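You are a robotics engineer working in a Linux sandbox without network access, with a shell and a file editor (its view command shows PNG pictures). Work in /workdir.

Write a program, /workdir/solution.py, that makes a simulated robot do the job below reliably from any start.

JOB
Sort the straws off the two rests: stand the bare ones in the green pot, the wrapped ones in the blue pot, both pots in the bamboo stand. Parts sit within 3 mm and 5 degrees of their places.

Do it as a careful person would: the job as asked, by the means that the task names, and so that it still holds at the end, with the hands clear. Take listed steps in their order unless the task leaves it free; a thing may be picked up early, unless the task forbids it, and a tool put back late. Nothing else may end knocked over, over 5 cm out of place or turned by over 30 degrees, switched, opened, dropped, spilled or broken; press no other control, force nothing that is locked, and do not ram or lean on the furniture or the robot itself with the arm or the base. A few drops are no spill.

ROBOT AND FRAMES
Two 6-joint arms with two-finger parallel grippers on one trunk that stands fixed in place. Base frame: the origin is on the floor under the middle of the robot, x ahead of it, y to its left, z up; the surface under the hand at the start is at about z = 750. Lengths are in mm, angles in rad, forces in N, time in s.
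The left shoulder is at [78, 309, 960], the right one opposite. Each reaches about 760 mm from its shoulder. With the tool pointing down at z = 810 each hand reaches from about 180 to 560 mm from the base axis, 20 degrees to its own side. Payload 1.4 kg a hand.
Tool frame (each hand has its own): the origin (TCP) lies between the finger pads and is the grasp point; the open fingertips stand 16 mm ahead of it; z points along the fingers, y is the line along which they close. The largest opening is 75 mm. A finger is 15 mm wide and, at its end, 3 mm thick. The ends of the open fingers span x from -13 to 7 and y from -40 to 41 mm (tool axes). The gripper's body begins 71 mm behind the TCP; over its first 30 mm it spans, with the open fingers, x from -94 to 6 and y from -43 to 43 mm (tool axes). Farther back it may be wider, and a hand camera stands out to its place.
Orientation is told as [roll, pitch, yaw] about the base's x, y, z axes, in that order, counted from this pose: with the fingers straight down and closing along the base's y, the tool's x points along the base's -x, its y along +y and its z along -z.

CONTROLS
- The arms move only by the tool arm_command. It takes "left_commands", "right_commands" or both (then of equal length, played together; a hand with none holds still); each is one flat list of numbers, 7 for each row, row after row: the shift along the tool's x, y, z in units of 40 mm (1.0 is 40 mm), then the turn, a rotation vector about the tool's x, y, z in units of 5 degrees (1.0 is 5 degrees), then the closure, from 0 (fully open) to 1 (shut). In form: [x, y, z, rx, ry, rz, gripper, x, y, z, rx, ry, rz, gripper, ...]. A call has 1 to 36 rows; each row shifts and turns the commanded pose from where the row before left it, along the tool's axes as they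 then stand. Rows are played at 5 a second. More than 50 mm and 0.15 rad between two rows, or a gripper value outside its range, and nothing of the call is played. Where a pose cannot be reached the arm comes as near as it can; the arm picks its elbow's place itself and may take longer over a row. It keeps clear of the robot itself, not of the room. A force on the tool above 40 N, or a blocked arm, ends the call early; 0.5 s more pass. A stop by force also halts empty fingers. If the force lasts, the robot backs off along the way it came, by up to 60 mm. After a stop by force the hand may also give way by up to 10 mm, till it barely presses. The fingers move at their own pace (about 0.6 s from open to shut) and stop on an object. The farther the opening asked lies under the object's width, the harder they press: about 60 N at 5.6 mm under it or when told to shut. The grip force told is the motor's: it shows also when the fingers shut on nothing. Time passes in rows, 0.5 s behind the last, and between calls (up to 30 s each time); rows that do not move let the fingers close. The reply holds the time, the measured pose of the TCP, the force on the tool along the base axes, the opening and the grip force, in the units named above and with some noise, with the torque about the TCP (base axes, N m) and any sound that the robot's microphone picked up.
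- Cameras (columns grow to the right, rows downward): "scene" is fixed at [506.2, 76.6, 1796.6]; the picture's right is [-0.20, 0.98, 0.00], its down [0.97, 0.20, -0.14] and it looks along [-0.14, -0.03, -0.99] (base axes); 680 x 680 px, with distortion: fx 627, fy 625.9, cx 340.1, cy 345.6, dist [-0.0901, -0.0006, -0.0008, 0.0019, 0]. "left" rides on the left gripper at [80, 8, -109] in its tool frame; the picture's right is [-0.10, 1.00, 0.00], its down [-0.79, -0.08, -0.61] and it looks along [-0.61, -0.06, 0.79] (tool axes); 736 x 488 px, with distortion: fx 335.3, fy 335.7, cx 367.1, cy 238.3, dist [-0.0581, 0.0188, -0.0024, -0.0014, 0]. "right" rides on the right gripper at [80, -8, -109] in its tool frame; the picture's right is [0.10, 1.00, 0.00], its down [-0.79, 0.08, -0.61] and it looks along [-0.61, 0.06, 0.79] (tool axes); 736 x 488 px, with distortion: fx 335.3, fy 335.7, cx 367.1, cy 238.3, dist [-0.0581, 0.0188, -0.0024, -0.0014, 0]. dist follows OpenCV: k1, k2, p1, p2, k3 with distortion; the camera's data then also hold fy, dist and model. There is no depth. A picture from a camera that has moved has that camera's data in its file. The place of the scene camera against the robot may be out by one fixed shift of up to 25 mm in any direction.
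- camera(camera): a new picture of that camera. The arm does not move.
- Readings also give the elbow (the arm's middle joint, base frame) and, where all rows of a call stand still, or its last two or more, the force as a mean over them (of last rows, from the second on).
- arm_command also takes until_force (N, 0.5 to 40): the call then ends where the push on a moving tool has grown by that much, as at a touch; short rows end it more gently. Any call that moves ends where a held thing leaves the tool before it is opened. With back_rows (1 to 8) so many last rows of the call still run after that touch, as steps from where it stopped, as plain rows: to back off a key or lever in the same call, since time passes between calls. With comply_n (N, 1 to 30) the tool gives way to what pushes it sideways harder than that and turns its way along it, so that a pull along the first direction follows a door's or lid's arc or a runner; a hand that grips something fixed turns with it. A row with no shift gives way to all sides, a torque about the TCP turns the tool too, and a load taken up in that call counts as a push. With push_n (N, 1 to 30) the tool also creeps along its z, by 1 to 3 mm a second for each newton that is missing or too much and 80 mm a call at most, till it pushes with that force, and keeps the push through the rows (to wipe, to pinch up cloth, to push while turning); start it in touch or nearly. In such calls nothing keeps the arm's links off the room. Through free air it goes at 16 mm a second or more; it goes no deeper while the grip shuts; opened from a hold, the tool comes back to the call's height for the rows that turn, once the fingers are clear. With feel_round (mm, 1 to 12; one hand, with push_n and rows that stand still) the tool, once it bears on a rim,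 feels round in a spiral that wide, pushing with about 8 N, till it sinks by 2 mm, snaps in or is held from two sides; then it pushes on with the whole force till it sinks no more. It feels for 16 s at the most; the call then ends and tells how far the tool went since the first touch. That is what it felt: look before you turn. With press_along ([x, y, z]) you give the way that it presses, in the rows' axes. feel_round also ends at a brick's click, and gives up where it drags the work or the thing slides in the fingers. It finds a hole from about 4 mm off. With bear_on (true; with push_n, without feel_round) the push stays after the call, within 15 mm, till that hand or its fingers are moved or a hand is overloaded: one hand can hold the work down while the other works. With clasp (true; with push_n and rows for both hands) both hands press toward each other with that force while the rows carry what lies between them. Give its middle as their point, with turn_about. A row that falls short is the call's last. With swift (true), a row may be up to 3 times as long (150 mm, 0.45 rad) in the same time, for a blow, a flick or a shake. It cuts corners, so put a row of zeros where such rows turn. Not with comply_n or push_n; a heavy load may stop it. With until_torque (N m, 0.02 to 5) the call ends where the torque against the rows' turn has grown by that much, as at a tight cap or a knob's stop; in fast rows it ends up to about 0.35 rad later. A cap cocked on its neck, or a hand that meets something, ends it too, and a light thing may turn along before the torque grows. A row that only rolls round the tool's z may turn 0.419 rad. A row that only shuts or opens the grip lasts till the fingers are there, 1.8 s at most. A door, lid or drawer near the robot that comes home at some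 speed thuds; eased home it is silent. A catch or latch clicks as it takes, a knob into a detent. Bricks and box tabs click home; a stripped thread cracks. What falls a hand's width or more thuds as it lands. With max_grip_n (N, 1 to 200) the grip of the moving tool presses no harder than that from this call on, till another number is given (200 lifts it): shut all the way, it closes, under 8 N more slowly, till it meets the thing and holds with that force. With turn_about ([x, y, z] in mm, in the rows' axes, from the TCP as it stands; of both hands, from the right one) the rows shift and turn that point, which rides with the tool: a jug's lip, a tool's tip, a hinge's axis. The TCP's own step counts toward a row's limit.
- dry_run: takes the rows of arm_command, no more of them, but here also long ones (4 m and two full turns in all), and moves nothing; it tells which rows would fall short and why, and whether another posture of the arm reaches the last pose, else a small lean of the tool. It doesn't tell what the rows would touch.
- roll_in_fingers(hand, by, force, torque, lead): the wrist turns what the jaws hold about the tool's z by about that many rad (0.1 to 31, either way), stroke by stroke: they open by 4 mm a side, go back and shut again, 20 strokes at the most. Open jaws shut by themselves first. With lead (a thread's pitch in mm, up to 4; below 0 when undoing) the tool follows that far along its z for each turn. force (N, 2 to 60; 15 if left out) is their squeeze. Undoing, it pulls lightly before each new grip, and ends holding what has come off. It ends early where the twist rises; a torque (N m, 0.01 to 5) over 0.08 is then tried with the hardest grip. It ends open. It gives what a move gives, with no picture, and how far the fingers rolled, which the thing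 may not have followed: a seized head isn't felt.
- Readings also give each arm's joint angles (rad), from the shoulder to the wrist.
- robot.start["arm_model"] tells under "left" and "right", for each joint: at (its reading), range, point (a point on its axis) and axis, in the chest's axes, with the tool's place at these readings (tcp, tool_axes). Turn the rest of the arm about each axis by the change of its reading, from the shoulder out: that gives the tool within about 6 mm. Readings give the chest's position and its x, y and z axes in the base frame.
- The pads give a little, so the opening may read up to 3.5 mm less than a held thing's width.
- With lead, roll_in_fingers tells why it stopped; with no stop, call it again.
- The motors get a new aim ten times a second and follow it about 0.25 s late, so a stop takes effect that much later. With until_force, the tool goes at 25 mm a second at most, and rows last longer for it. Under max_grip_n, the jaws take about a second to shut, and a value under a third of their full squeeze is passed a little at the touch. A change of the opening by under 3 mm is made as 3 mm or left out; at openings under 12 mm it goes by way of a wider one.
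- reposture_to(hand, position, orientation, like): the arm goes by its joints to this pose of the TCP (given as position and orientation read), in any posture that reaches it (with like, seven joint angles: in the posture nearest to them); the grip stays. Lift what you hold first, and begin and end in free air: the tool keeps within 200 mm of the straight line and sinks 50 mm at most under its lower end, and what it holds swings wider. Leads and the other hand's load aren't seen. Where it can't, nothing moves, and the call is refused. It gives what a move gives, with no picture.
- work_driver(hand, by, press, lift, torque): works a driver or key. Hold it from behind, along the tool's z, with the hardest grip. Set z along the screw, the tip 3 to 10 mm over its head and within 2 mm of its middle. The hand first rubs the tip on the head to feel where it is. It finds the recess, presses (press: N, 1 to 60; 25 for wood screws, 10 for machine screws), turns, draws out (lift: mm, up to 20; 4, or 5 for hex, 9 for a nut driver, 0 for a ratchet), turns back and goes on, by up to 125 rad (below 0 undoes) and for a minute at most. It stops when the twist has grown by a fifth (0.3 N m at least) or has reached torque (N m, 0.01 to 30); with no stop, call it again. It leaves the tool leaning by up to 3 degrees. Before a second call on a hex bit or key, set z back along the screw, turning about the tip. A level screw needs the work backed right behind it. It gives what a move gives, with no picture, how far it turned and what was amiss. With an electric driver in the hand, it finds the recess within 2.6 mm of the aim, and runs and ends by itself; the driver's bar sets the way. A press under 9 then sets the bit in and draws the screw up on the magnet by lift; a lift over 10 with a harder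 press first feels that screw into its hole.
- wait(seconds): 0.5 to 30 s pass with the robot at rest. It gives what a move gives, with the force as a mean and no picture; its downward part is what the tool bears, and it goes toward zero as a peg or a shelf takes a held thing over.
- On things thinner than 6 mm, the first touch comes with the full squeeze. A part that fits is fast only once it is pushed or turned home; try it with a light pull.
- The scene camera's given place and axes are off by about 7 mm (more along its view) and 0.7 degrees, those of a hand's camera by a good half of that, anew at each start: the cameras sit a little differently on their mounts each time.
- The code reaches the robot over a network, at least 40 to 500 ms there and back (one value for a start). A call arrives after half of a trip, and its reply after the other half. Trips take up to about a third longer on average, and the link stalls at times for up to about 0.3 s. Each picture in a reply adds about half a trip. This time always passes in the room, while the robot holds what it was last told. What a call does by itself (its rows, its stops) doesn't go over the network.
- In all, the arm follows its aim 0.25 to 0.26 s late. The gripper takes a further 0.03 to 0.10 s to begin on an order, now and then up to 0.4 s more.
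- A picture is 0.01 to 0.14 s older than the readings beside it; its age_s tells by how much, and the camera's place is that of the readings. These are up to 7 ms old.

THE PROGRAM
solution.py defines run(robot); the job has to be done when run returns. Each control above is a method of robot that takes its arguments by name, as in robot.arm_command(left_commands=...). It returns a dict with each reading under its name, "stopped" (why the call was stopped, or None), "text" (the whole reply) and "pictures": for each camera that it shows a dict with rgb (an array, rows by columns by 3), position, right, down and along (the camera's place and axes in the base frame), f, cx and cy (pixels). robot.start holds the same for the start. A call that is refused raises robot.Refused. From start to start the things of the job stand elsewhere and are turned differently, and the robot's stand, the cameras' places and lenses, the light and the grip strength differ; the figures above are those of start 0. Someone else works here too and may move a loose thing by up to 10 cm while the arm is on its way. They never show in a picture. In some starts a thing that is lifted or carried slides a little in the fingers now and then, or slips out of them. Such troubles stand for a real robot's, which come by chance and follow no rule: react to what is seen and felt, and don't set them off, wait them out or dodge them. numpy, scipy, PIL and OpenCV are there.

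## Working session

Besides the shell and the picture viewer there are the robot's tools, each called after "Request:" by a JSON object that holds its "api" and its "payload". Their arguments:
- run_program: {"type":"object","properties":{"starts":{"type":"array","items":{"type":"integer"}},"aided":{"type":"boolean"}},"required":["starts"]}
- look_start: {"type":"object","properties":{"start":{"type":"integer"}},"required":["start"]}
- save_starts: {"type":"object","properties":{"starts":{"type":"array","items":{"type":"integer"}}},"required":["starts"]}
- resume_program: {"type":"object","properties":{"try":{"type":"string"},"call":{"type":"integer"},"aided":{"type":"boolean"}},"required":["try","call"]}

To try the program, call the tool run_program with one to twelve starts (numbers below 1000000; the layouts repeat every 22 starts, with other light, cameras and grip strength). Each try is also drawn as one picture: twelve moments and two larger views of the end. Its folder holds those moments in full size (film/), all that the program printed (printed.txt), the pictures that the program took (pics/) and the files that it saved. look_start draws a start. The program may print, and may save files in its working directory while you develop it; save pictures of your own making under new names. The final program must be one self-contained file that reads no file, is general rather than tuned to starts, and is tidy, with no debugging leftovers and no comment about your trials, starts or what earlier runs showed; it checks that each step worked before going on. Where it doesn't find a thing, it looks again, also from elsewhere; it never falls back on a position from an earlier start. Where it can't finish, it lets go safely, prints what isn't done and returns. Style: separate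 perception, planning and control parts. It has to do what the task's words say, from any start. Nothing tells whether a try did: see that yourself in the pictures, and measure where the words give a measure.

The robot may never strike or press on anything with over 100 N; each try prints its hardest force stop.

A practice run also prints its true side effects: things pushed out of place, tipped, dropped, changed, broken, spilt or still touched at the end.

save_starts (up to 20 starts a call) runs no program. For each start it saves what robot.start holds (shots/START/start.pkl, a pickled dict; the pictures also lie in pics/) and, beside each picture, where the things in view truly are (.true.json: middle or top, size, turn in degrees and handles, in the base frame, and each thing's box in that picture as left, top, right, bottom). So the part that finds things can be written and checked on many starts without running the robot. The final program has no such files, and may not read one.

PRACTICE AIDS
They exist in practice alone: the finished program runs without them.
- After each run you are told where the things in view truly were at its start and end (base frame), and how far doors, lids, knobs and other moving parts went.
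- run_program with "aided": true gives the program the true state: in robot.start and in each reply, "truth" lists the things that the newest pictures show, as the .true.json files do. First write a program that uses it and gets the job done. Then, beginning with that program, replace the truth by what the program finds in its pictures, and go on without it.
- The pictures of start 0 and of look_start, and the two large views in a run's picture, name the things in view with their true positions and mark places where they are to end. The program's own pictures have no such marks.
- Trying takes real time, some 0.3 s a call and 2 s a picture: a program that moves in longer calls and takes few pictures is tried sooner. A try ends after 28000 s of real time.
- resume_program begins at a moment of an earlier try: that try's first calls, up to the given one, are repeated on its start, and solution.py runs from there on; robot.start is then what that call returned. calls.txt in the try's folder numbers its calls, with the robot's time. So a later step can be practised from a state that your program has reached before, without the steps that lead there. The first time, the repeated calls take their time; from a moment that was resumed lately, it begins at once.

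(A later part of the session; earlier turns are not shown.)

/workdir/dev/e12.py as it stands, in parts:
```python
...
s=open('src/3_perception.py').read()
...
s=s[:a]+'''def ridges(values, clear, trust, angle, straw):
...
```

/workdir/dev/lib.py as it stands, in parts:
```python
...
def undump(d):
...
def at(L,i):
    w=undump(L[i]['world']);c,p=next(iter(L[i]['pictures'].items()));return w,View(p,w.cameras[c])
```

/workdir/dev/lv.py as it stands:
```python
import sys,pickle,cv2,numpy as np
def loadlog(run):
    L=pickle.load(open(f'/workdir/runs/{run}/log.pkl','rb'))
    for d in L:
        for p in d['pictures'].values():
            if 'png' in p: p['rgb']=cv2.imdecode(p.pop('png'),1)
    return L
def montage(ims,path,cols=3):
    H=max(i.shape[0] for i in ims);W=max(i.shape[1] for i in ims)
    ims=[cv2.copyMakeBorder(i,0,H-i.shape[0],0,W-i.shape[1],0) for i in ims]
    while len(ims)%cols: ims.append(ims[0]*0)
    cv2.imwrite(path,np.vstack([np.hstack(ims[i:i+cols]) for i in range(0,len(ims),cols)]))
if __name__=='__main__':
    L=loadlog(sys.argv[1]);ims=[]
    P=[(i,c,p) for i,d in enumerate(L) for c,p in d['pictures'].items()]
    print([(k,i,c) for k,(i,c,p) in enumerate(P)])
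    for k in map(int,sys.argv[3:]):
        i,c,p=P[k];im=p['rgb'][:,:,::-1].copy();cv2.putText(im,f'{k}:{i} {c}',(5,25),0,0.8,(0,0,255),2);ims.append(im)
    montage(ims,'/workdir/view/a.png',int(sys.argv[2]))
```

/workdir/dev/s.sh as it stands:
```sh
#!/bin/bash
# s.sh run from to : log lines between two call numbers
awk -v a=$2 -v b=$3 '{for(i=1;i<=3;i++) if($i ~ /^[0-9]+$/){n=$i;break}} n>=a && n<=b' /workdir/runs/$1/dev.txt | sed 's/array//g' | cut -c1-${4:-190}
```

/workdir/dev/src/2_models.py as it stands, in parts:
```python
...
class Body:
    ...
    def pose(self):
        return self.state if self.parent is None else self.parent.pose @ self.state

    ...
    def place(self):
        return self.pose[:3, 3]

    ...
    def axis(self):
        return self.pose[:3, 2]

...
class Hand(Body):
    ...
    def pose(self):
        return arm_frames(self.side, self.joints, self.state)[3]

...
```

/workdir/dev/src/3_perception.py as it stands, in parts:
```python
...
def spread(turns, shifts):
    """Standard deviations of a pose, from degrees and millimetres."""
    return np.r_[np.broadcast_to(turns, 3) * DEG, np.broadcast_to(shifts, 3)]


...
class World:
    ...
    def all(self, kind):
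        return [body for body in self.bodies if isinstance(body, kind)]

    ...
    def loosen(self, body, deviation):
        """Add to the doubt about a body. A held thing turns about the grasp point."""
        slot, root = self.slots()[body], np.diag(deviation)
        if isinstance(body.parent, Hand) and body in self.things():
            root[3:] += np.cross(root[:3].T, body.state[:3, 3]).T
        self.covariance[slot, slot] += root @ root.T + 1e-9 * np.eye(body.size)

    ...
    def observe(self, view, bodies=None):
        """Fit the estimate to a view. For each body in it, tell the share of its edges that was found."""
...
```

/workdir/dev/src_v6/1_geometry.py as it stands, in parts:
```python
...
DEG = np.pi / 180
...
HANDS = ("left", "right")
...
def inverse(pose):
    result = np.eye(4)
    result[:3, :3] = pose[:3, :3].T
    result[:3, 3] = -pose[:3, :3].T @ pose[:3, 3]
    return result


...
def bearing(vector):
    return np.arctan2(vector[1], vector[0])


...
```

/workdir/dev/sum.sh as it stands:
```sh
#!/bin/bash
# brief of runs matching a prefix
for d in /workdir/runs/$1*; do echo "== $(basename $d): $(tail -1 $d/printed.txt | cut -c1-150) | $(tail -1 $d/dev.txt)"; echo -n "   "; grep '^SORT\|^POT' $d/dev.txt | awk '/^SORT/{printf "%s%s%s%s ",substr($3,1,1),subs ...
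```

Request:
{"api": "run_program", "payload": {"starts": [116,120,121,123,128,130,138,143,145,150,152,160]}}

```text
start 116: the program ran to its end; ended at 859 s after 464 calls; force stops 0; side effects: none; picture: runs/018_start116/film.png
truly, at the start (base frame, mm): green paper pot middle [631.0, -262.0, 824.0], turned 39.0 degrees; bare straw middle [483.0, 135.0, 771.0], turned -92.0 degrees; bare straw middle [480.0, 228.0, 771.0], turned -92.0 degrees; bare straw middle [487.0, -415.0, 771.0], turned -71.0 degrees; bare straw middle [517.0, -503.0, 771.0], turned -71.0 degrees; bare straw middle [470.0, 73.0, 771.0], turned -92.0 degrees; bare straw middle [507.0, -441.0, 771.0], turned -71.0 degrees; bare straw middle [470.0, 167.0, 771.0], turned -92.0 degrees; blue paper pot middle [734.0, -100.0, 824.0], turned 34.0 degrees; sleeved straw middle [484.0, 197.0, 772.0], turned -92.0 degrees; sleeved straw middle [541.0, -527.0, 772.0], turned -71.0 degrees; sleeved straw middle [474.0, 104.0, 772.0], turned -92.0 degrees; sleeved straw middle [491.0, -380.0, 772.0], turned -71.0 degrees; sleeved straw middle [517.0, -470.0, 772.0], turned -71.0 degrees; straw rest middle [477.0, 151.0, 761.0], turned -92.0 degrees; straw rest middle [509.0, -456.0, 761.0], turned -71.0 degrees
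truly, at the end (base frame, mm): green paper pot middle [493.0, -193.0, 832.0], turned 50.0 degrees; bare straw middle [495.0, -176.0, 859.0], turned -121.0 degrees; bare straw middle [496.0, -168.0, 861.0], turned -114.0 degrees; bare straw middle [513.0, -203.0, 860.0], turned -79.0 degrees; bare straw middle [504.0, -194.0, 857.0], turned -103.0 degrees; bare straw middle [488.0, -176.0, 857.0], turned -143.0 degrees; bare straw middle [511.0, -193.0, 857.0], turned -93.0 degrees; bare straw middle [473.0, -188.0, 858.0], turned -135.0 degrees; blue paper pot middle [494.0, -69.0, 832.0], turned 26.0 degrees; sleeved straw middle [500.0, -95.0, 870.0], turned -131.0 degrees; sleeved straw middle [485.0, -91.0, 868.0], turned -84.0 degrees; sleeved straw middle [493.0, -88.0, 866.0], turned -111.0 degrees; sleeved straw middle [467.0, -75.0, 871.0], turned -83.0 degrees; sleeved straw middle [474.0, -61.0, 866.0], turned -95.0 degrees; straw rest middle [509.0, -456.0, 761.0], turned -71.0 degrees
Done.

start 120: the program ran to its end; ended at 928 s after 505 calls; force stops 0; side effects: none; picture: runs/018_start120/film.png
truly, at the start (base frame, mm): green paper pot middle [630.0, -97.0, 824.0], turned -33.0 degrees; bare straw middle [541.0, 179.0, 771.0], turned -90.0 degrees; bare straw middle [535.0, 272.0, 771.0], turned -90.0 degrees; bare straw middle [557.0, -276.0, 771.0], turned -94.0 degrees; bare straw middle [551.0, -369.0, 771.0], turned -94.0 degrees; bare straw middle [531.0, 117.0, 771.0], turned -90.0 degrees; bare straw middle [565.0, -308.0, 771.0], turned -94.0 degrees; bare straw middle [527.0, 210.0, 771.0], turned -90.0 degrees; blue paper pot middle [726.0, 36.0, 824.0], turned -158.0 degrees; sleeved straw middle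 [541.0, 241.0, 772.0], turned -90.0 degrees; sleeved straw middle [564.0, -401.0, 772.0], turned -94.0 degrees; sleeved straw middle [534.0, 148.0, 772.0], turned -90.0 degrees; sleeved straw middle [574.0, -246.0, 772.0], turned -94.0 degrees; sleeved straw middle [564.0, -339.0, 772.0], turned -94.0 degrees; straw rest middle [535.0, 195.0, 761.0], turned -90.0 degrees
truly, at the end (base frame, mm): green paper pot middle [496.0, -142.0, 832.0], turned -28.0 degrees; bare straw middle [498.0, -124.0, 857.0], turned -114.0 degrees; bare straw middle [515.0, -132.0, 858.0], turned -119.0 degrees; bare straw middle [504.0, -141.0, 859.0], turned -65.0 degrees; bare straw middle [511.0, -139.0, 859.0], turned -69.0 degrees; bare straw middle [518.0, -145.0, 859.0], turned -115.0 degrees; bare straw middle [510.0, -149.0, 859.0], turned 2.0 degrees; bare straw middle [508.0, -128.0, 857.0], turned -120.0 degrees; blue paper pot middle [493.0, -17.0, 832.0], turned -167.0 degrees; sleeved straw middle [472.0, 2.0, 872.0], turned -123.0 degrees; sleeved straw middle [505.0, -2.0, 866.0], turned -146.0 degrees; sleeved straw middle [519.0, -22.0, 870.0], turned -124.0 degrees; sleeved straw middle [505.0, -10.0, 867.0], turned -83.0 degrees; sleeved straw middle [515.0, -12.0, 868.0], turned -93.0 degrees
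Done.

start 121: the program ran to its end; ended at 905 s after 500 calls; force stops 0; side effects: none; picture: runs/018_start121/film.png
truly, at the start (base frame, mm): green paper pot middle [721.0, -92.0, 824.0], turned -155.0 degrees; bare straw middle [522.0, 238.0, 771.0], turned -91.0 degrees; bare straw middle [517.0, 331.0, 771.0], turned -91.0 degrees; bare straw middle [559.0, -223.0, 771.0], turned -88.0 degrees; bare straw middle [562.0, -316.0, 771.0], turned -88.0 degrees; bare straw middle [510.0, 176.0, 771.0], turned -91.0 degrees; bare straw middle [570.0, -254.0, 771.0], turned -88.0 degrees; bare straw middle [508.0, 269.0, 771.0], turned -91.0 degrees; blue paper pot middle [625.0, 57.0, 824.0], turned 56.0 degrees; sleeved straw middle [522.0, 300.0, 772.0], turned -91.0 degrees; sleeved straw middle [578.0, -346.0, 772.0], turned -88.0 degrees; sleeved straw middle [514.0, 207.0, 772.0], turned -91.0 degrees; sleeved straw middle [572.0, -192.0, 772.0], turned -88.0 degrees; sleeved straw middle [571.0, -285.0, 772.0], turned -88.0 degrees; straw rest middle [516.0, 254.0, 761.0], turned -91.0 degrees
truly, at the end (base frame, mm): green paper pot middle [495.0, -93.0, 832.0], turned -171.0 degrees; bare straw middle [501.0, -72.0, 858.0], turned -118.0 degrees; bare straw middle [514.0, -89.0, 858.0], turned -132.0 degrees; bare straw middle [506.0, -92.0, 858.0], turned -84.0 degrees; bare straw middle [506.0, -85.0, 856.0], turned -49.0 degrees; bare straw middle [514.0, -97.0, 859.0], turned -145.0 degrees; bare straw middle [503.0, -79.0, 857.0], turned -81.0 degrees; bare straw middle [514.0, -105.0, 860.0], turned -136.0 degrees; blue paper pot middle [496.0, 33.0, 832.0], turned 64.0 degrees; sleeved straw middle [485.0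, 58.0, 870.0], turned -99.0 degrees; sleeved straw middle [486.0, 49.0, 868.0], turned -49.0 degrees; sleeved straw middle [514.0, 47.0, 867.0], turned -99.0 degrees; sleeved straw middle [494.0, 14.0, 865.0], turned -55.0 degrees; sleeved straw middle [472.0, 27.0, 869.0], turned -59.0 degrees
Done.

start 123: the program ran to its end; ended at 841 s after 445 calls; force stops 0; side effects: none; picture: runs/018_start123/film.png
truly, at the start (base frame, mm): green paper pot middle [704.0, -136.0, 824.0], turned -8.0 degrees; bare straw middle [529.0, 234.0, 771.0], turned -90.0 degrees; bare straw middle [523.0, 327.0, 771.0], turned -90.0 degrees; bare straw middle [543.0, -290.0, 771.0], turned -100.0 degrees; bare straw middle [528.0, -382.0, 771.0], turned -100.0 degrees; bare straw middle [518.0, 172.0, 771.0], turned -90.0 degrees; bare straw middle [548.0, -322.0, 771.0], turned -100.0 degrees; bare straw middle [515.0, 265.0, 771.0], turned -90.0 degrees; blue paper pot middle [692.0, 9.0, 824.0], turned 85.0 degrees; sleeved straw middle [528.0, 296.0, 772.0], turned -90.0 degrees; sleeved straw middle [537.0, -415.0, 772.0], turned -100.0 degrees; sleeved straw middle [521.0, 203.0, 772.0], turned -90.0 degrees; sleeved straw middle [563.0, -262.0, 772.0], turned -100.0 degrees; sleeved straw middle [543.0, -353.0, 772.0], turned -100.0 degrees; straw rest middle [523.0, 250.0, 761.0], turned -90.0 degrees; straw rest middle [543.0, -337.0, 761.0], turned -100.0 degrees
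truly, at the end (base frame, mm): green paper pot middle [494.0, -92.0, 832.0], turned -13.0 degrees; bare straw middle [474.0, -102.0, 859.0], turned -131.0 degrees; bare straw middle [512.0, -112.0, 861.0], turned -132.0 degrees; bare straw middle [507.0, -96.0, 862.0], turned -85.0 degrees; bare straw middle [514.0, -97.0, 858.0], turned -83.0 degrees; bare straw middle [478.0, -112.0, 861.0], turned -128.0 degrees; bare straw middle [511.0, -88.0, 857.0], turned -73.0 degrees; bare straw middle [495.0, -111.0, 857.0], turned -130.0 degrees; blue paper pot middle [495.0, 32.0, 832.0], turned 103.0 degrees; sleeved straw middle [515.0, 20.0, 868.0], turned -95.0 degrees; sleeved straw middle [467.0, 37.0, 871.0], turned -59.0 degrees; sleeved straw middle [506.0, 16.0, 866.0], turned -98.0 degrees; sleeved straw middle [478.0, 21.0, 866.0], turned -43.0 degrees; sleeved straw middle [465.0, 30.0, 872.0], turned -61.0 degrees
Done.

start 128: the program ran to its end; ended at 883 s after 384 calls; force stops 0; side effects: none; picture: runs/018_start128/film.png
truly, at the start (base frame, mm): green paper pot middle [695.0, -161.0, 824.0], turned -153.0 degrees; bare straw middle [489.0, 180.0, 771.0], turned -91.0 degrees; bare straw middle [484.0, 273.0, 771.0], turned -91.0 degrees; bare straw middle [467.0, -321.0, 771.0], turned -95.0 degrees; bare straw middle [459.0, -414.0, 771.0], turned -95.0 degrees; bare straw middle [477.0, 118.0, 771.0], turned -91.0 degrees; bare straw middle [474.0, -353.0, 771.0], turned -95.0 degrees; bare straw middle [475.0, 211.0, 771.0], turned -91.0 degrees; blue paper pot middle [575.0, -99.0, 824.0], turned 8.0 degrees; sleeved straw middle [489.0, 242.0, 772.0], turned -91.0 degrees; sleeved straw middle [471.0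, -446.0, 772.0], turned -95.0 degrees; sleeved straw middle [481.0, 149.0, 772.0], turned -91.0 degrees; sleeved straw middle [484.0, -292.0, 772.0], turned -95.0 degrees; sleeved straw middle [472.0, -384.0, 772.0], turned -95.0 degrees; straw rest middle [470.0, -368.0, 761.0], turned -95.0 degrees; straw rest middle [483.0, 195.0, 761.0], turned -91.0 degrees
truly, at the end (base frame, mm): green paper pot middle [444.0, -144.0, 832.0], turned 145.0 degrees; bare straw middle [456.0, -158.0, 857.0], turned -111.0 degrees; bare straw middle [438.0, -165.0, 859.0], turned -98.0 degrees; bare straw middle [420.0, -146.0, 860.0], turned -65.0 degrees; bare straw middle [450.0, -164.0, 858.0], turned -77.0 degrees; bare straw middle [449.0, -157.0, 859.0], turned -95.0 degrees; bare straw middle [424.0, -152.0, 860.0], turned -73.0 degrees; bare straw middle [442.0, -154.0, 858.0], turned -101.0 degrees; blue paper pot middle [443.0, -19.0, 832.0], turned 25.0 degrees; sleeved straw middle [468.0, -27.0, 870.0], turned -110.0 degrees; sleeved straw middle [453.0, -4.0, 865.0], turned -53.0 degrees; sleeved straw middle [464.0, -11.0, 867.0], turned -117.0 degrees; sleeved straw middle [466.0, -19.0, 868.0], turned -54.0 degrees; sleeved straw middle [447.0, 1.0, 866.0], turned -38.0 degrees; straw rest middle [470.0, -369.0, 761.0], turned -95.0 degrees
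Done.

start 130: the program ran to its end; ended at 731 s after 372 calls; force stops 0; side effects: none; picture: runs/018_start130/film.png
truly, at the start (base frame, mm): green paper pot middle [623.0, -221.0, 824.0], turned -164.0 degrees; bare straw middle [494.0, 133.0, 771.0], turned -85.0 degrees; bare straw middle [481.0, 225.0, 771.0], turned -85.0 degrees; bare straw middle [453.0, -403.0, 771.0], turned -99.0 degrees; bare straw middle [438.0, -494.0, 771.0], turned -99.0 degrees; bare straw middle [489.0, 70.0, 771.0], turned -85.0 degrees; bare straw middle [458.0, -435.0, 771.0], turned -99.0 degrees; bare straw middle [478.0, 163.0, 771.0], turned -85.0 degrees; blue paper pot middle [616.0, -109.0, 824.0], turned 1.0 degrees; sleeved straw middle [489.0, 195.0, 772.0], turned -85.0 degrees; sleeved straw middle [448.0, -527.0, 772.0], turned -99.0 degrees; sleeved straw middle [489.0, 101.0, 772.0], turned -85.0 degrees; sleeved straw middle [472.0, -374.0, 772.0], turned -99.0 degrees; sleeved straw middle [453.0, -465.0, 772.0], turned -99.0 degrees; straw rest middle [453.0, -450.0, 761.0], turned -99.0 degrees; straw rest middle [487.0, 148.0, 761.0], turned -85.0 degrees
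truly, at the end (base frame, mm): green paper pot middle [445.0, -192.0, 832.0], turned -162.0 degrees; bare straw middle [431.0, -183.0, 857.0], turned -124.0 degrees; bare straw middle [422.0, -180.0, 861.0], turned -127.0 degrees; bare straw middle [466.0, -184.0, 859.0], turned -47.0 degrees; bare straw middle [454.0, -190.0, 860.0], turned -42.0 degrees; bare straw middle [439.0, -176.0, 859.0], turned -127.0 degrees; bare straw middle [461.0, -189.0, 859.0], turned -59.0 degrees; bare straw middle [444.0, -171.0, 858.0], turned -108.0 degrees; blue paper pot middle [444.0, -66.0, 832.0], turned 7.0 degrees; sleeved straw middle [465.0, -70.0, 867.0], turned -112.0 degrees; sleeved straw middle [460.0, -50.0, 868.0], turned -67.0 degrees; sleeved straw middle [461.0, -57.0, 866.0], turned -120.0 degrees; sleeved straw middle [467.0, -62.0, 869.0], turned -56.0 degrees; sleeved straw middle [454.0, -45.0, 867.0], turned -74.0 degrees; straw rest middle [453.0, -450.0, 761.0], turned -99.0 degrees
Done.

start 138: the program ran to its end; ended at 873 s after 298 calls; force stops 0; side effects: none; picture: runs/018_start138/film.png
truly, at the start (base frame, mm): green paper pot middle [631.0, -262.0, 824.0], turned 39.0 degrees; bare straw middle [483.0, 135.0, 771.0], turned -92.0 degrees; bare straw middle [480.0, 228.0, 771.0], turned -92.0 degrees; bare straw middle [487.0, -415.0, 771.0], turned -71.0 degrees; bare straw middle [517.0, -503.0, 771.0], turned -71.0 degrees; bare straw middle [470.0, 73.0, 771.0], turned -92.0 degrees; bare straw middle [507.0, -441.0, 771.0], turned -71.0 degrees; bare straw middle [470.0, 167.0, 771.0], turned -92.0 degrees; blue paper pot middle [734.0, -100.0, 824.0], turned 34.0 degrees; sleeved straw middle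 [484.0, 197.0, 772.0], turned -92.0 degrees; sleeved straw middle [541.0, -527.0, 772.0], turned -71.0 degrees; sleeved straw middle [474.0, 104.0, 772.0], turned -92.0 degrees; sleeved straw middle [491.0, -380.0, 772.0], turned -71.0 degrees; sleeved straw middle [517.0, -470.0, 772.0], turned -71.0 degrees; straw rest middle [509.0, -456.0, 761.0], turned -71.0 degrees; straw rest middle [477.0, 151.0, 761.0], turned -92.0 degrees
truly, at the end (base frame, mm): green paper pot middle [494.0, -192.0, 832.0], turned 47.0 degrees; bare straw middle [508.0, -177.0, 858.0], turned -139.0 degrees; bare straw middle [477.0, -171.0, 861.0], turned -135.0 degrees; bare straw middle [513.0, -193.0, 858.0], turned -91.0 degrees; bare straw middle [507.0, -188.0, 856.0], turned -98.0 degrees; bare straw middle [483.0, -184.0, 858.0], turned -148.0 degrees; bare straw middle [489.0, -173.0, 861.0], turned -91.0 degrees; bare straw middle [497.0, -171.0, 858.0], turned -127.0 degrees; blue paper pot middle [811.0, -10.0, 824.0], turned 37.0 degrees; sleeved straw middle [484.0, 197.0, 772.0], turned -92.0 degrees; sleeved straw middle [541.0, -528.0, 772.0], turned -71.0 degrees; sleeved straw middle [474.0, 104.0, 772.0], turned -92.0 degrees; sleeved straw middle [492.0, -381.0, 772.0], turned -71.0 degrees; sleeved straw middle [517.0, -471.0, 772.0], turned -71.0 degrees; straw rest middle [509.0, -458.0, 761.0], turned -72.0 degrees
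Trouble: the blue pot is not where it was
Trouble: a wrapped straw is out of reach
Trouble: a wrapped straw is out of reach
Trouble: a wrapped straw is out of reach
Trouble: a wrapped straw is out of reach
Trouble: no hand can bring a pot to the stand
Trouble: no hand can bring a pot to the stand
Trouble: no hand can bring a pot to the stand
Trouble: a wrapped straw is out of reach
Trouble: a wrapped straw is out of reach
Trouble: no hand can bring a pot to the stand
Not done: a wrapped straw is not in its pot; a wrapped straw is not in its pot; a wrapped straw is not in its pot; a wrapped straw is not in its pot; a wrapped straw is not in its pot; the blue pot is not in the stand.

start 143: the program ran to its end; ended at 926 s after 489 calls; force stops 0; side effects: none; picture: runs/018_start143/film.png
truly, at the start (base frame, mm): green paper pot middle [721.0, -92.0, 824.0], turned -155.0 degrees; bare straw middle [522.0, 238.0, 771.0], turned -91.0 degrees; bare straw middle [517.0, 331.0, 771.0], turned -91.0 degrees; bare straw middle [559.0, -223.0, 771.0], turned -88.0 degrees; bare straw middle [562.0, -316.0, 771.0], turned -88.0 degrees; bare straw middle [510.0, 176.0, 771.0], turned -91.0 degrees; bare straw middle [570.0, -254.0, 771.0], turned -88.0 degrees; bare straw middle [508.0, 269.0, 771.0], turned -91.0 degrees; blue paper pot middle [625.0, 57.0, 824.0], turned 56.0 degrees; sleeved straw middle [522.0, 300.0, 772.0], turned -91.0 degrees; sleeved straw middle [578.0, -346.0, 772.0], turned -88.0 degrees; sleeved straw middle [514.0, 207.0, 772.0], turned -91.0 degrees; sleeved straw middle [572.0, -192.0, 772.0], turned -88.0 degrees; sleeved straw middle [571.0, -285.0, 772.0], turned -88.0 degrees; straw rest middle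 [516.0, 254.0, 761.0], turned -91.0 degrees
truly, at the end (base frame, mm): green paper pot middle [496.0, -93.0, 832.0], turned -175.0 degrees; bare straw middle [514.0, -101.0, 858.0], turned -142.0 degrees; bare straw middle [504.0, -112.0, 859.0], turned -151.0 degrees; bare straw middle [509.0, -97.0, 859.0], turned -99.0 degrees; bare straw middle [504.0, -103.0, 858.0], turned -66.0 degrees; bare straw middle [513.0, -80.0, 858.0], turned -137.0 degrees; bare straw middle [511.0, -87.0, 857.0], turned -89.0 degrees; bare straw middle [490.0, -117.0, 861.0], turned -142.0 degrees; blue paper pot middle [495.0, 33.0, 832.0], turned 62.0 degrees; sleeved straw middle [469.0, 26.0, 870.0], turned -102.0 degrees; sleeved straw middle [476.0, 19.0, 868.0], turned -16.0 degrees; sleeved straw middle [484.0, 14.0, 867.0], turned -120.0 degrees; sleeved straw middle [502.0, 15.0, 865.0], turned -26.0 degrees; sleeved straw middle [509.0, 17.0, 867.0], turned -51.0 degrees
Done.

start 145: the program ran to its end; ended at 871 s after 435 calls; force stops 0; side effects: none; picture: runs/018_start145/film.png
truly, at the start (base frame, mm): green paper pot middle [704.0, -136.0, 824.0], turned -8.0 degrees; bare straw middle [529.0, 234.0, 771.0], turned -90.0 degrees; bare straw middle [523.0, 327.0, 771.0], turned -90.0 degrees; bare straw middle [543.0, -290.0, 771.0], turned -100.0 degrees; bare straw middle [528.0, -382.0, 771.0], turned -100.0 degrees; bare straw middle [518.0, 172.0, 771.0], turned -90.0 degrees; bare straw middle [548.0, -322.0, 771.0], turned -100.0 degrees; bare straw middle [515.0, 265.0, 771.0], turned -90.0 degrees; blue paper pot middle [692.0, 9.0, 824.0], turned 85.0 degrees; sleeved straw middle [528.0, 296.0, 772.0], turned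 -90.0 degrees; sleeved straw middle [537.0, -415.0, 772.0], turned -100.0 degrees; sleeved straw middle [521.0, 203.0, 772.0], turned -90.0 degrees; sleeved straw middle [563.0, -262.0, 772.0], turned -100.0 degrees; sleeved straw middle [543.0, -353.0, 772.0], turned -100.0 degrees; straw rest middle [523.0, 250.0, 761.0], turned -90.0 degrees; straw rest middle [543.0, -337.0, 761.0], turned -100.0 degrees
truly, at the end (base frame, mm): green paper pot middle [496.0, -93.0, 832.0], turned -11.0 degrees; bare straw middle [515.0, -82.0, 859.0], turned -135.0 degrees; bare straw middle [495.0, -67.0, 861.0], turned -135.0 degrees; bare straw middle [507.0, -92.0, 858.0], turned -91.0 degrees; bare straw middle [514.0, -93.0, 858.0], turned -90.0 degrees; bare straw middle [507.0, -73.0, 860.0], turned -137.0 degrees; bare straw middle [507.0, -85.0, 858.0], turned -92.0 degrees; bare straw middle [480.0, -80.0, 857.0], turned -140.0 degrees; blue paper pot middle [493.0, 32.0, 832.0], turned 101.0 degrees; sleeved straw middle [515.0, 20.0, 869.0], turned -100.0 degrees; sleeved straw middle [478.0, 49.0, 868.0], turned -47.0 degrees; sleeved straw middle [516.0, 33.0, 867.0], turned -107.0 degrees; sleeved straw middle [489.0, 49.0, 865.0], turned -58.0 degrees; sleeved straw middle [466.0, 23.0, 872.0], turned -62.0 degrees
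Done.

start 150: the program ran to its end; ended at 899 s after 425 calls; force stops 0; side effects: none; picture: runs/018_start150/film.png
truly, at the start (base frame, mm): green paper pot middle [695.0, -161.0, 824.0], turned -153.0 degrees; bare straw middle [489.0, 180.0, 771.0], turned -91.0 degrees; bare straw middle [484.0, 273.0, 771.0], turned -91.0 degrees; bare straw middle [467.0, -321.0, 771.0], turned -95.0 degrees; bare straw middle [459.0, -414.0, 771.0], turned -95.0 degrees; bare straw middle [477.0, 118.0, 771.0], turned -91.0 degrees; bare straw middle [474.0, -353.0, 771.0], turned -95.0 degrees; bare straw middle [475.0, 211.0, 771.0], turned -91.0 degrees; blue paper pot middle [575.0, -99.0, 824.0], turned 8.0 degrees; sleeved straw middle [489.0, 242.0, 772.0], turned -91.0 degrees; sleeved straw middle [471.0, -446.0, 772.0], turned -95.0 degrees; sleeved straw middle [481.0, 149.0, 772.0], turned -91.0 degrees; sleeved straw middle [484.0, -292.0, 772.0], turned -95.0 degrees; sleeved straw middle [472.0, -384.0, 772.0], turned -95.0 degrees; straw rest middle [483.0, 195.0, 761.0], turned -91.0 degrees; straw rest middle [470.0, -368.0, 761.0], turned -95.0 degrees
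truly, at the end (base frame, mm): green paper pot middle [443.0, -141.0, 832.0], turned 158.0 degrees; bare straw middle [442.0, -156.0, 856.0], turned 177.0 degrees; bare straw middle [436.0, -159.0, 857.0], turned 179.0 degrees; bare straw middle [462.0, -157.0, 860.0], turned -121.0 degrees; bare straw middle [458.0, -150.0, 857.0], turned -124.0 degrees; bare straw middle [446.0, -151.0, 858.0], turned -178.0 degrees; bare straw middle [469.0, -138.0, 860.0], turned -134.0 degrees; bare straw middle [463.0, -143.0, 861.0], turned 175.0 degrees; blue paper pot middle [444.0, -17.0, 832.0], turned 7.0 degrees; sleeved straw middle [460.0, -35.0, 869.0], turned -117.0 degrees; sleeved straw middle [454.0, -28.0, 868.0], turned -65.0 degrees; sleeved straw middle [451.0, -39.0, 867.0], turned -130.0 degrees; sleeved straw middle [461.0, -24.0, 866.0], turned -70.0 degrees; sleeved straw middle [466.0, -18.0, 867.0], turned -73.0 degrees; straw rest middle [470.0, -368.0, 761.0], turned -95.0 degrees
Done.

start 152: the program ran to its end; ended at 765 s after 409 calls; force stops 0; side effects: none; picture: runs/018_start152/film.png
truly, at the start (base frame, mm): green paper pot middle [623.0, -221.0, 824.0], turned -164.0 degrees; bare straw middle [494.0, 133.0, 771.0], turned -85.0 degrees; bare straw middle [481.0, 225.0, 771.0], turned -85.0 degrees; bare straw middle [453.0, -402.0, 771.0], turned -99.0 degrees; bare straw middle [439.0, -494.0, 771.0], turned -99.0 degrees; bare straw middle [489.0, 70.0, 771.0], turned -85.0 degrees; bare straw middle [458.0, -435.0, 771.0], turned -99.0 degrees; bare straw middle [478.0, 163.0, 771.0], turned -85.0 degrees; blue paper pot middle [616.0, -108.0, 824.0], turned 1.0 degrees; sleeved straw middle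 [488.0, 195.0, 772.0], turned -85.0 degrees; sleeved straw middle [449.0, -527.0, 772.0], turned -99.0 degrees; sleeved straw middle [489.0, 102.0, 772.0], turned -85.0 degrees; sleeved straw middle [473.0, -374.0, 772.0], turned -99.0 degrees; sleeved straw middle [454.0, -465.0, 772.0], turned -99.0 degrees; straw rest middle [487.0, 148.0, 761.0], turned -85.0 degrees; straw rest middle [453.0, -449.0, 761.0], turned -99.0 degrees
truly, at the end (base frame, mm): green paper pot middle [443.0, -192.0, 832.0], turned 164.0 degrees; bare straw middle [464.0, -192.0, 858.0], turned 162.0 degrees; bare straw middle [439.0, -170.0, 860.0], turned -154.0 degrees; bare straw middle [442.0, -210.0, 857.0], turned -128.0 degrees; bare straw middle [452.0, -203.0, 856.0], turned -136.0 degrees; bare straw middle [460.0, -187.0, 857.0], turned 166.0 degrees; bare straw middle [450.0, -210.0, 858.0], turned -131.0 degrees; bare straw middle [455.0, -176.0, 858.0], turned -177.0 degrees; blue paper pot middle [444.0, -68.0, 832.0], turned 0.0 degrees; sleeved straw middle [446.0, -88.0, 866.0], turned -125.0 degrees; sleeved straw middle [466.0, -68.0, 868.0], turned -54.0 degrees; sleeved straw middle [452.0, -84.0, 865.0], turned -123.0 degrees; sleeved straw middle [468.0, -60.0, 869.0], turned -69.0 degrees; sleeved straw middle [464.0, -78.0, 867.0], turned -67.0 degrees; straw rest middle [453.0, -449.0, 761.0], turned -99.0 degrees
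Done.

start 160: the program ran to its end; ended at 930 s after 483 calls; force stops 0; side effects: none; picture: runs/018_start160/film.png
truly, at the start (base frame, mm): green paper pot middle [631.0, -262.0, 824.0], turned 39.0 degrees; bare straw middle [483.0, 135.0, 771.0], turned -92.0 degrees; bare straw middle [480.0, 228.0, 771.0], turned -92.0 degrees; bare straw middle [487.0, -414.0, 771.0], turned -71.0 degrees; bare straw middle [517.0, -502.0, 771.0], turned -71.0 degrees; bare straw middle [470.0, 74.0, 771.0], turned -92.0 degrees; bare straw middle [507.0, -441.0, 771.0], turned -71.0 degrees; bare straw middle [470.0, 167.0, 771.0], turned -92.0 degrees; blue paper pot middle [734.0, -99.0, 824.0], turned 34.0 degrees; sleeved straw middle [484.0, 197.0, 772.0], turned -92.0 degrees; sleeved straw middle [541.0, -527.0, 772.0], turned -71.0 degrees; sleeved straw middle [474.0, 104.0, 772.0], turned -92.0 degrees; sleeved straw middle [491.0, -380.0, 772.0], turned -71.0 degrees; sleeved straw middle [517.0, -470.0, 772.0], turned -71.0 degrees; straw rest middle [509.0, -456.0, 761.0], turned -71.0 degrees; straw rest middle [477.0, 151.0, 761.0], turned -92.0 degrees
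truly, at the end (base frame, mm): green paper pot middle [493.0, -193.0, 832.0], turned 55.0 degrees; bare straw middle [493.0, -214.0, 857.0], turned -153.0 degrees; bare straw middle [478.0, -175.0, 860.0], turned -111.0 degrees; bare straw middle [507.0, -178.0, 858.0], turned -70.0 degrees; bare straw middle [502.0, -184.0, 857.0], turned -74.0 degrees; bare straw middle [489.0, -209.0, 857.0], turned -125.0 degrees; bare straw middle [474.0, -190.0, 857.0], turned -130.0 degrees; blue paper pot middle [493.0, -67.0, 832.0], turned 27.0 degrees; sleeved straw middle [511.0, -81.0, 868.0], turned -129.0 degrees; sleeved straw middle [485.0, -88.0, 868.0], turned -41.0 degrees; sleeved straw middle [493.0, -85.0, 865.0], turned -135.0 degrees; sleeved straw middle [518.0, -76.0, 870.0], turned -78.0 degrees; sleeved straw middle [505.0, -86.0, 867.0], turned -90.0 degrees; straw rest middle [509.0, -456.0, 761.0], turned -71.0 degrees
Done.
```

```bash
cd /workdir/dev; ./sum.sh 018 4 | cut -c1-260; grep -n "found\|POT\|TROUBLE\|SORT\|rest=" /workdir/runs/018_start138/dev.txt | head -40 | cut -c1-150; cat > t43.py <<'E'
from lib import *
run=sys.argv[1];L=loadlog(run);last=None
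for i,d in enumerate(L):
    if 'world' in d:
        w=undump(d['world']);s=w.all(Stand)
        if not s or len(w.all(Rest))<2: continue
        r=np.concatenate([np.r_[(inverse(s[0].pose)@x.pose)[:2,3],bearing((inverse(s[0].pose)@x.pose)[:3,0])/DEG] for x in sorted(w.all(Rest),key=lambda x:x.place[1])])
        if last is None or abs(r-last).max()>0.35: print(i,r);last=r
E
python t43.py 018_start138
```

```text
== 018_start116: Done. | cpu 126 calls 464
   Pbr Pgr lb44 lb50 lb50 lb56 rb38 rb44 rb44R rb44 rw44 rw62 lw50 lw68 rw44R rw44 Pgr Pbl 
 placed [0.1 2.6 1.3]; placed [-0.3 0.2 0.6]; placed [-1.5 -0.4 0.2]; placed [-0.8 -1.2 0.2];
== 018_start120: Done. | cpu 149 calls 505
   Pbl lb56 lb56 lb56 lb56R lb56 rb62R rb62 rb62R rb62 rb62R rb62 lw56 lw62R lw62 rw62R rw62 rw62R rw62 rw62R rw62 Pgr Pbl 
 placed [-5.1 4.9 0.4]; placed [1.5 1. 0.3]; placed [-1.2 0.4 0.2];
== 018_start121: Done. | cpu 139 calls 500
   Pgr lb50 lb50 lb50 lb56 rb62R rb62 rb62R rb62 rb62R rb62 lw62 lw62 rw62R rw62 rw62R rw62 rw62R rw62 Pgr Pbl 
 placed [ 1.9 -0.2 0.3]; placed [-0.3 -0.4 0.3]; placed [1.5 0.4 0.4];
== 018_start123: Done. | cpu 129 calls 445
   Pgr lb56 lb56 lb56 lb56 rb56R rb56 rb56R rb56 rb56R rb56 rw56 rw62 lw62 lw62 rw62R rw62 Pgr Pbl 
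 placed [1.4 0.4 0.4]; placed [-0.3 0.5 0.3]; placed [ 0.5 -0.8 0.1];
== 018_start128: Done. | cpu 104 calls 384
   Pgr rb38 rb38 rb38 lb44 lb44 lb44 lb50 lw44 lw56 rw44 rw44 rw44 Pbr Pgr 
 placed [ 1. -1. -0.]; placed [-1.8 -0.4 0.5]; placed [-0.5 -1.3 0.5];
== 018_start130: Done. | cpu 110 calls 372
   Pgr lb38 lb44 lb50 lb56 rb38 rb38 rb44 rw44 rw50 rw62 lw50 lw62 Pgr Pbl 
 placed [-5.7 -2.8 0.2]; placed [ 0.5 -0.1 0.3]; placed [-0.8 1.6 0.3];
== 018_start138: Not done: a wrapped straw is not in its pot; a wrapped straw is not in its pot; a wrapped straw is not in its pot; a wrapped straw is not in its pot;  | cpu 1154 calls 298
   Pbr Pgr Pgr lb44 lb50 lb50 lb56 rb38 rb44 rb44R rb44 Pgr 
 placed [ 0.8 -0.9 2. ];TROUBLE 68 the blue pot is not where it was; placed [-0.9 -0.5 0.3];TROUBLE 246 a wrapped straw is out of reach;
== 018_start143: Done. | cpu 143 calls 489
   Pgr lb50 lb50 lb50 lb56 rb62R rb62 rb62R rb62 rb62R rb62 lw62 lw62 rw62R rw62 rw62R rw62 rw68R rw62 Pgr Pbl 
 placed [-1.2 -0. 0.4]; placed [ 0.8 -0.3 0.2]; placed [-0.2 0.5 0.3];
== 018_start145: Done. | cpu 130 calls 435
   Pgr lb56 lb56 lb56 lb56 rb56R rb56 rb56R rb56 rb56R rb56 rw56 lw62 lw62 rw62R rw68 Pgr Pbl 
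 placed [-1.6 0.1 0.1]; placed [ 0.8 -0.1 0.2]; placed [-1.3 -0.5 0.2];
== 018_start150: Done. | cpu 132 calls 425
   Pbr Pgr rb38 rb38 rb38 lb38 lb38 lb38 lb44 lw44 lw56 rw44 rw44 rw44 Pgr Pbl 
 placed [0.6 1.7 0.1]; placed [0.2 0.3 0.1]; placed [-1.6 1.4 0.4]; placed [-0.7 0.2 0.2];
== 018_start152: Done. | cpu 106 calls 409
   Pgr lb38 lb44 lb50 lb56 rb38 rb38 rb44 rw44 rw50 rw62 lw50 lw56 Pgr Pbl 
 placed [-1.7 -0.5 0.2]; placed [-1.7 0.5 0.4]; placed [-0.8 -0.1 0.1];
== 018_start160: Done. | cpu 115 calls 483
   Pbr Pgr lb44 lb50 lb50 lb56 rb38 rb44 rb44R rb44 rw44 rw62 lw50 lw56 rw44R rw44 Pgr Pbl 
 placed [2.4 0.8 0.8]; placed [-1.4 0. 0.5]; placed [-1.5 -1. 0.2]; placed [-1.3 0.4 0.2];
1:  found stand [ 493.5 -126.5  750. ]
2:  found rest [ 508.5 -453.4  750. ]
3:  found rest [476.7 156.  750. ]
4:  found pot [732.8 -95.  750. ]
5:  found pot [ 629.1 -257.   750. ]
6:POT 33 blue pot right [722.9  12.  750. ]
18:POT 64 green pot right [ 639.8 -132.   750. ]
20:TROUBLE 68 the blue pot is not where it was
23:  found blue pot [812.6 -11.1 750. ]
27:POT 71 green pot right [ 639.9 -120.   750. ]
38:SORT 96 left bare straw drop 44  t=43
39:  99 left rest=1.00 bare_straw=0.96 
44:SORT 114 left bare straw drop 50  t=45
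45:  116 left rest=0.97 bare_straw=0.95 
50:SORT 131 left bare straw drop 50  t=48
51:  133 left rest=1.00 bare_straw=1.00 
56:SORT 149 left bare straw drop 56  t=51
58:  153 left rest=1.00 bare_straw=1.00 
65:SORT 171 right bare straw drop 38  t=56
66:  174 right rest=0.82 bare_straw=1.00 
71:SORT 189 right bare straw drop 44  t=59
73:  193 right rest=1.00 bare_straw=0.96 
78:SORT 208 right bare straw drop 44 relay t=68
79:  210 right rest=1.00 bare_straw=0.89 
81:  220 right rest=0.97 *bare_straw=1.00 lean 15.0 
82:SORT 225 right bare straw drop 44  t=72
83:  227 right rest=1.00 bare_straw=1.00 
92:TROUBLE 246 a wrapped straw is out of reach
98:TROUBLE 247 a wrapped straw is out of reach
104:TROUBLE 248 a wrapped straw is out of reach
111:TROUBLE 249 a wrapped straw is out of reach
118:POT 250 green pot right [ 495.  -192.6  758. ]
132:TROUBLE 288 no hand can bring a pot to the stand
138:TROUBLE 291 no hand can bring a pot to the stand
144:TROUBLE 292 no hand can bring a pot to the stand
154:TROUBLE 294 a wrapped straw is out of reach
161:TROUBLE 295 a wrapped straw is out of reach
168:TROUBLE 296 no hand can bring a pot to the stand
17 [-326.71  -14.03   18.84  281.29   17.82   -2.27]
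21 [-326.98  -14.45   18.9   281.31   18.14   -2.23]
28 [-326.53  -14.24   18.93  281.26   18.06   -2.23]
```

```bash
cd /workdir/dev; cat > t43.py <<'E'
from lib import *
run=sys.argv[1];L=loadlog(run)
for i,d in enumerate(L):
    if 'world' in d and 'scene' in d['pictures'] and i>30:
        w,v=at(L,i);r=min(w.all(Rest),key=lambda x:x.place[1]*int(sys.argv[2]));p=r.pose.copy()
        w.loosen(r,spread((0,0,1),(2,2,0)));sh=w.observe(v,w.all((Stand,Rest)))
        print(i,(r.place-p[:3,3])[:2].round(1),'%.1f %.2f'%((bearing(r.pose[:3,0])-bearing(p[:3,0]))/DEG,sh.get(r,0)),end=' | ')
E
python t43.py 018_start138 1
```

```text
36 [ 0.1 -0.2] 0.0 1.00 | 68 [ 0.1 -0.2] 0.0 1.00 | 71 [ 0.  -0.2] 0.0 1.00 | 109 [ 0.  -0.1] -0.0 1.00 | 126 [ 0.  -0.1] -0.0 1.00 | 144 [ 0.  -0.1] -0.0 1.00 | 151 [ 0.  -0.1] -0.0 1.00 | 154 [ 0.  -0.1] 0.0 1.00 | 161 [ 0.1 -0.1] 0.0 1.00 | 166 [ 0.  -0.1] 0.0 1.00 | 184 [ 0.1 -0.4] -0.1 0.96 | 191 [ 0.1 -0.3] -0.1 1.00 | 203 [ 0.1 -0.4] -0.1 0.93 | 238 [ 0.4 -1.2] -0.4 0.90 | 246 [ 0.4 -1.2] -0.4 0.91 | 247 [ 0.4 -1.1] -0.3 0.91 | 248 [ 0.4 -1. ] -0.3 0.91 | 249 [ 0.4 -0.9] -0.3 0.90 | 250 [ 0.4 -0.8] -0.3 0.90 | 253 [ 0.3 -0.8] -0.3 0.90 | 255 [ 0.3 -0.8] -0.3 0.90 | 291 [ 0.3 -0.8] -0.3 0.91 | 292 [ 0.3 -0.7] -0.3 0.90 | 293 [ 0.3 -0.7] -0.3 0.90 | 294 [ 0.3 -0.6] -0.3 0.90 | 295 [ 0.3 -0.6] -0.3 0.91 | 296 [ 0.3 -0.6] -0.2 0.91 | 297 [ 0.2 -0.6] -0.2 0.90 | 298 [ 0.2 -0.5] -0.2 0.91 | 
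```

```bash
cd /workdir/dev; ./s.sh 018_start120 33 70 | head -16;  ./s.sh 018_start130 33 70 | head -14; cat > t44.py <<'E'
from lib import *
run,a,b=sys.argv[1],int(sys.argv[2]),int(sys.argv[3]);L=loadlog(run)
for i in range(a,b):
    d=L[i]
    if 'world' in d:
        w=undump(d['world']);print(i,[(p.name[0],p.place.round(1),round(np.arccos(p.axis[2])/DEG,1)) for p in w.all(Pot)])
    elif d['call']=='arm_command': print(i,'cmd',{k[:1]:len(v)//7 for k,v in d['args'].items() if 'commands' in k},[d[h+'_position'] for h in HANDS if h+'_commands' in d['args']])
E
python t44.py 018_start120 44 66
```

```text
POT 33 blue pot left [707.9   0.  750. ]
  36 left blue_pot=1.00 
  38 left blue_pot=0.97 
  40 left blue_pot=0.96 
  shut 45 65.1 3.3
  50 right *blue_pot=1.00 stand=1.00 
  57 right *blue_pot=1.00 stand=1.00 
  62 right *blue_pot=1.00 stand=1.00 
  65 left blue_pot=0.97 
  66 right blue_pot=1.00 
  placed [-5.1  4.9  0.4]
SORT 67 left bare straw drop 56  t=17
  70 left rest=1.00 bare_straw=1.00 
POT 33 green pot right [ 566.3 -228.   750. ]
  36 right green_pot=1.00 
  38 right green_pot=1.00 
  40 right green_pot=0.98 
  shut 45 65.3 3.8
  50 left *green_pot=1.00 stand=1.00 
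  53 left *green_pot=1.00 stand=1.00 
  56 left stand=1.00 *green_pot=1.00 
  59 right green_pot=1.00 
  60 left green_pot=1.00 
  placed [-5.7 -2.8  0.2]
SORT 61 left bare straw drop 38  t=19
  64 left rest=1.00 bare_straw=1.00 
  shut 68 6.7 8.3
44 cmd {'l': 6} [[722.9, 38.0, 828.7]]
45 cmd {'l': 5} [[723.7, 37.6, 828.3]]
46 cmd {'l': 4} [[722.7, 38.1, 838.2]]
47 cmd {'l': 3} [[722.6, 38.1, 842.5]]
48 cmd {'l': 8} [[697.4, 6.5, 842.7]]
49 [('g', array([ 638.8, -100.2,  750. ]), np.float64(0.0)), ('b', array([707.7,   0.4, 764.8]), np.float64(0.3))]
50 [('g', array([ 638.8, -100.2,  750. ]), np.float64(0.0)), ('b', array([707.7,   0.4, 764.8]), np.float64(0.3))]
51 cmd {'l': 3} [[696.8, 5.1, 844.7]]
52 cmd {'l': 3} [[695.9, 4.1, 845.9]]
53 cmd {'l': 3} [[695.3, 6.4, 841.3]]
54 cmd {'l': 3} [[695.5, 6.8, 841.5]]
55 cmd {'l': 3} [[695.8, 5.1, 840.8]]
56 [('g', array([ 638.9, -100.1,  750. ]), np.float64(0.0)), ('b', array([706.9,  -0.8, 760.4]), np.float64(0.2))]
57 [('g', array([ 638.9, -100.1,  750. ]), np.float64(0.0)), ('b', array([706.9,  -0.8, 760.4]), np.float64(0.2))]
58 cmd {'l': 3} [[695.9, 6.4, 839.1]]
59 cmd {'l': 3} [[697.4, 5.9, 840.8]]
60 cmd {'l': 5} [[695.8, 6.0, 828.7]]
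61 [('g', array([ 638.9, -100.1,  750. ]), np.float64(0.0)), ('b', array([708.5,   0.6, 751. ]), np.float64(0.3))]
62 [('g', array([ 638.9, -100.1,  750. ]), np.float64(0.0)), ('b', array([708.5,   0.6, 751. ]), np.float64(0.3))]
63 cmd {'l': 3} [[697.2, 5.9, 829.2]]
64 cmd {'l': 11} [[647.2, 38.4, 863.4]]
65 [('g', array([ 638.9, -100.1,  750. ]), np.float64(0.0)), ('b', array([709.1,   0.7, 750. ]), np.float64(0.0))]
```

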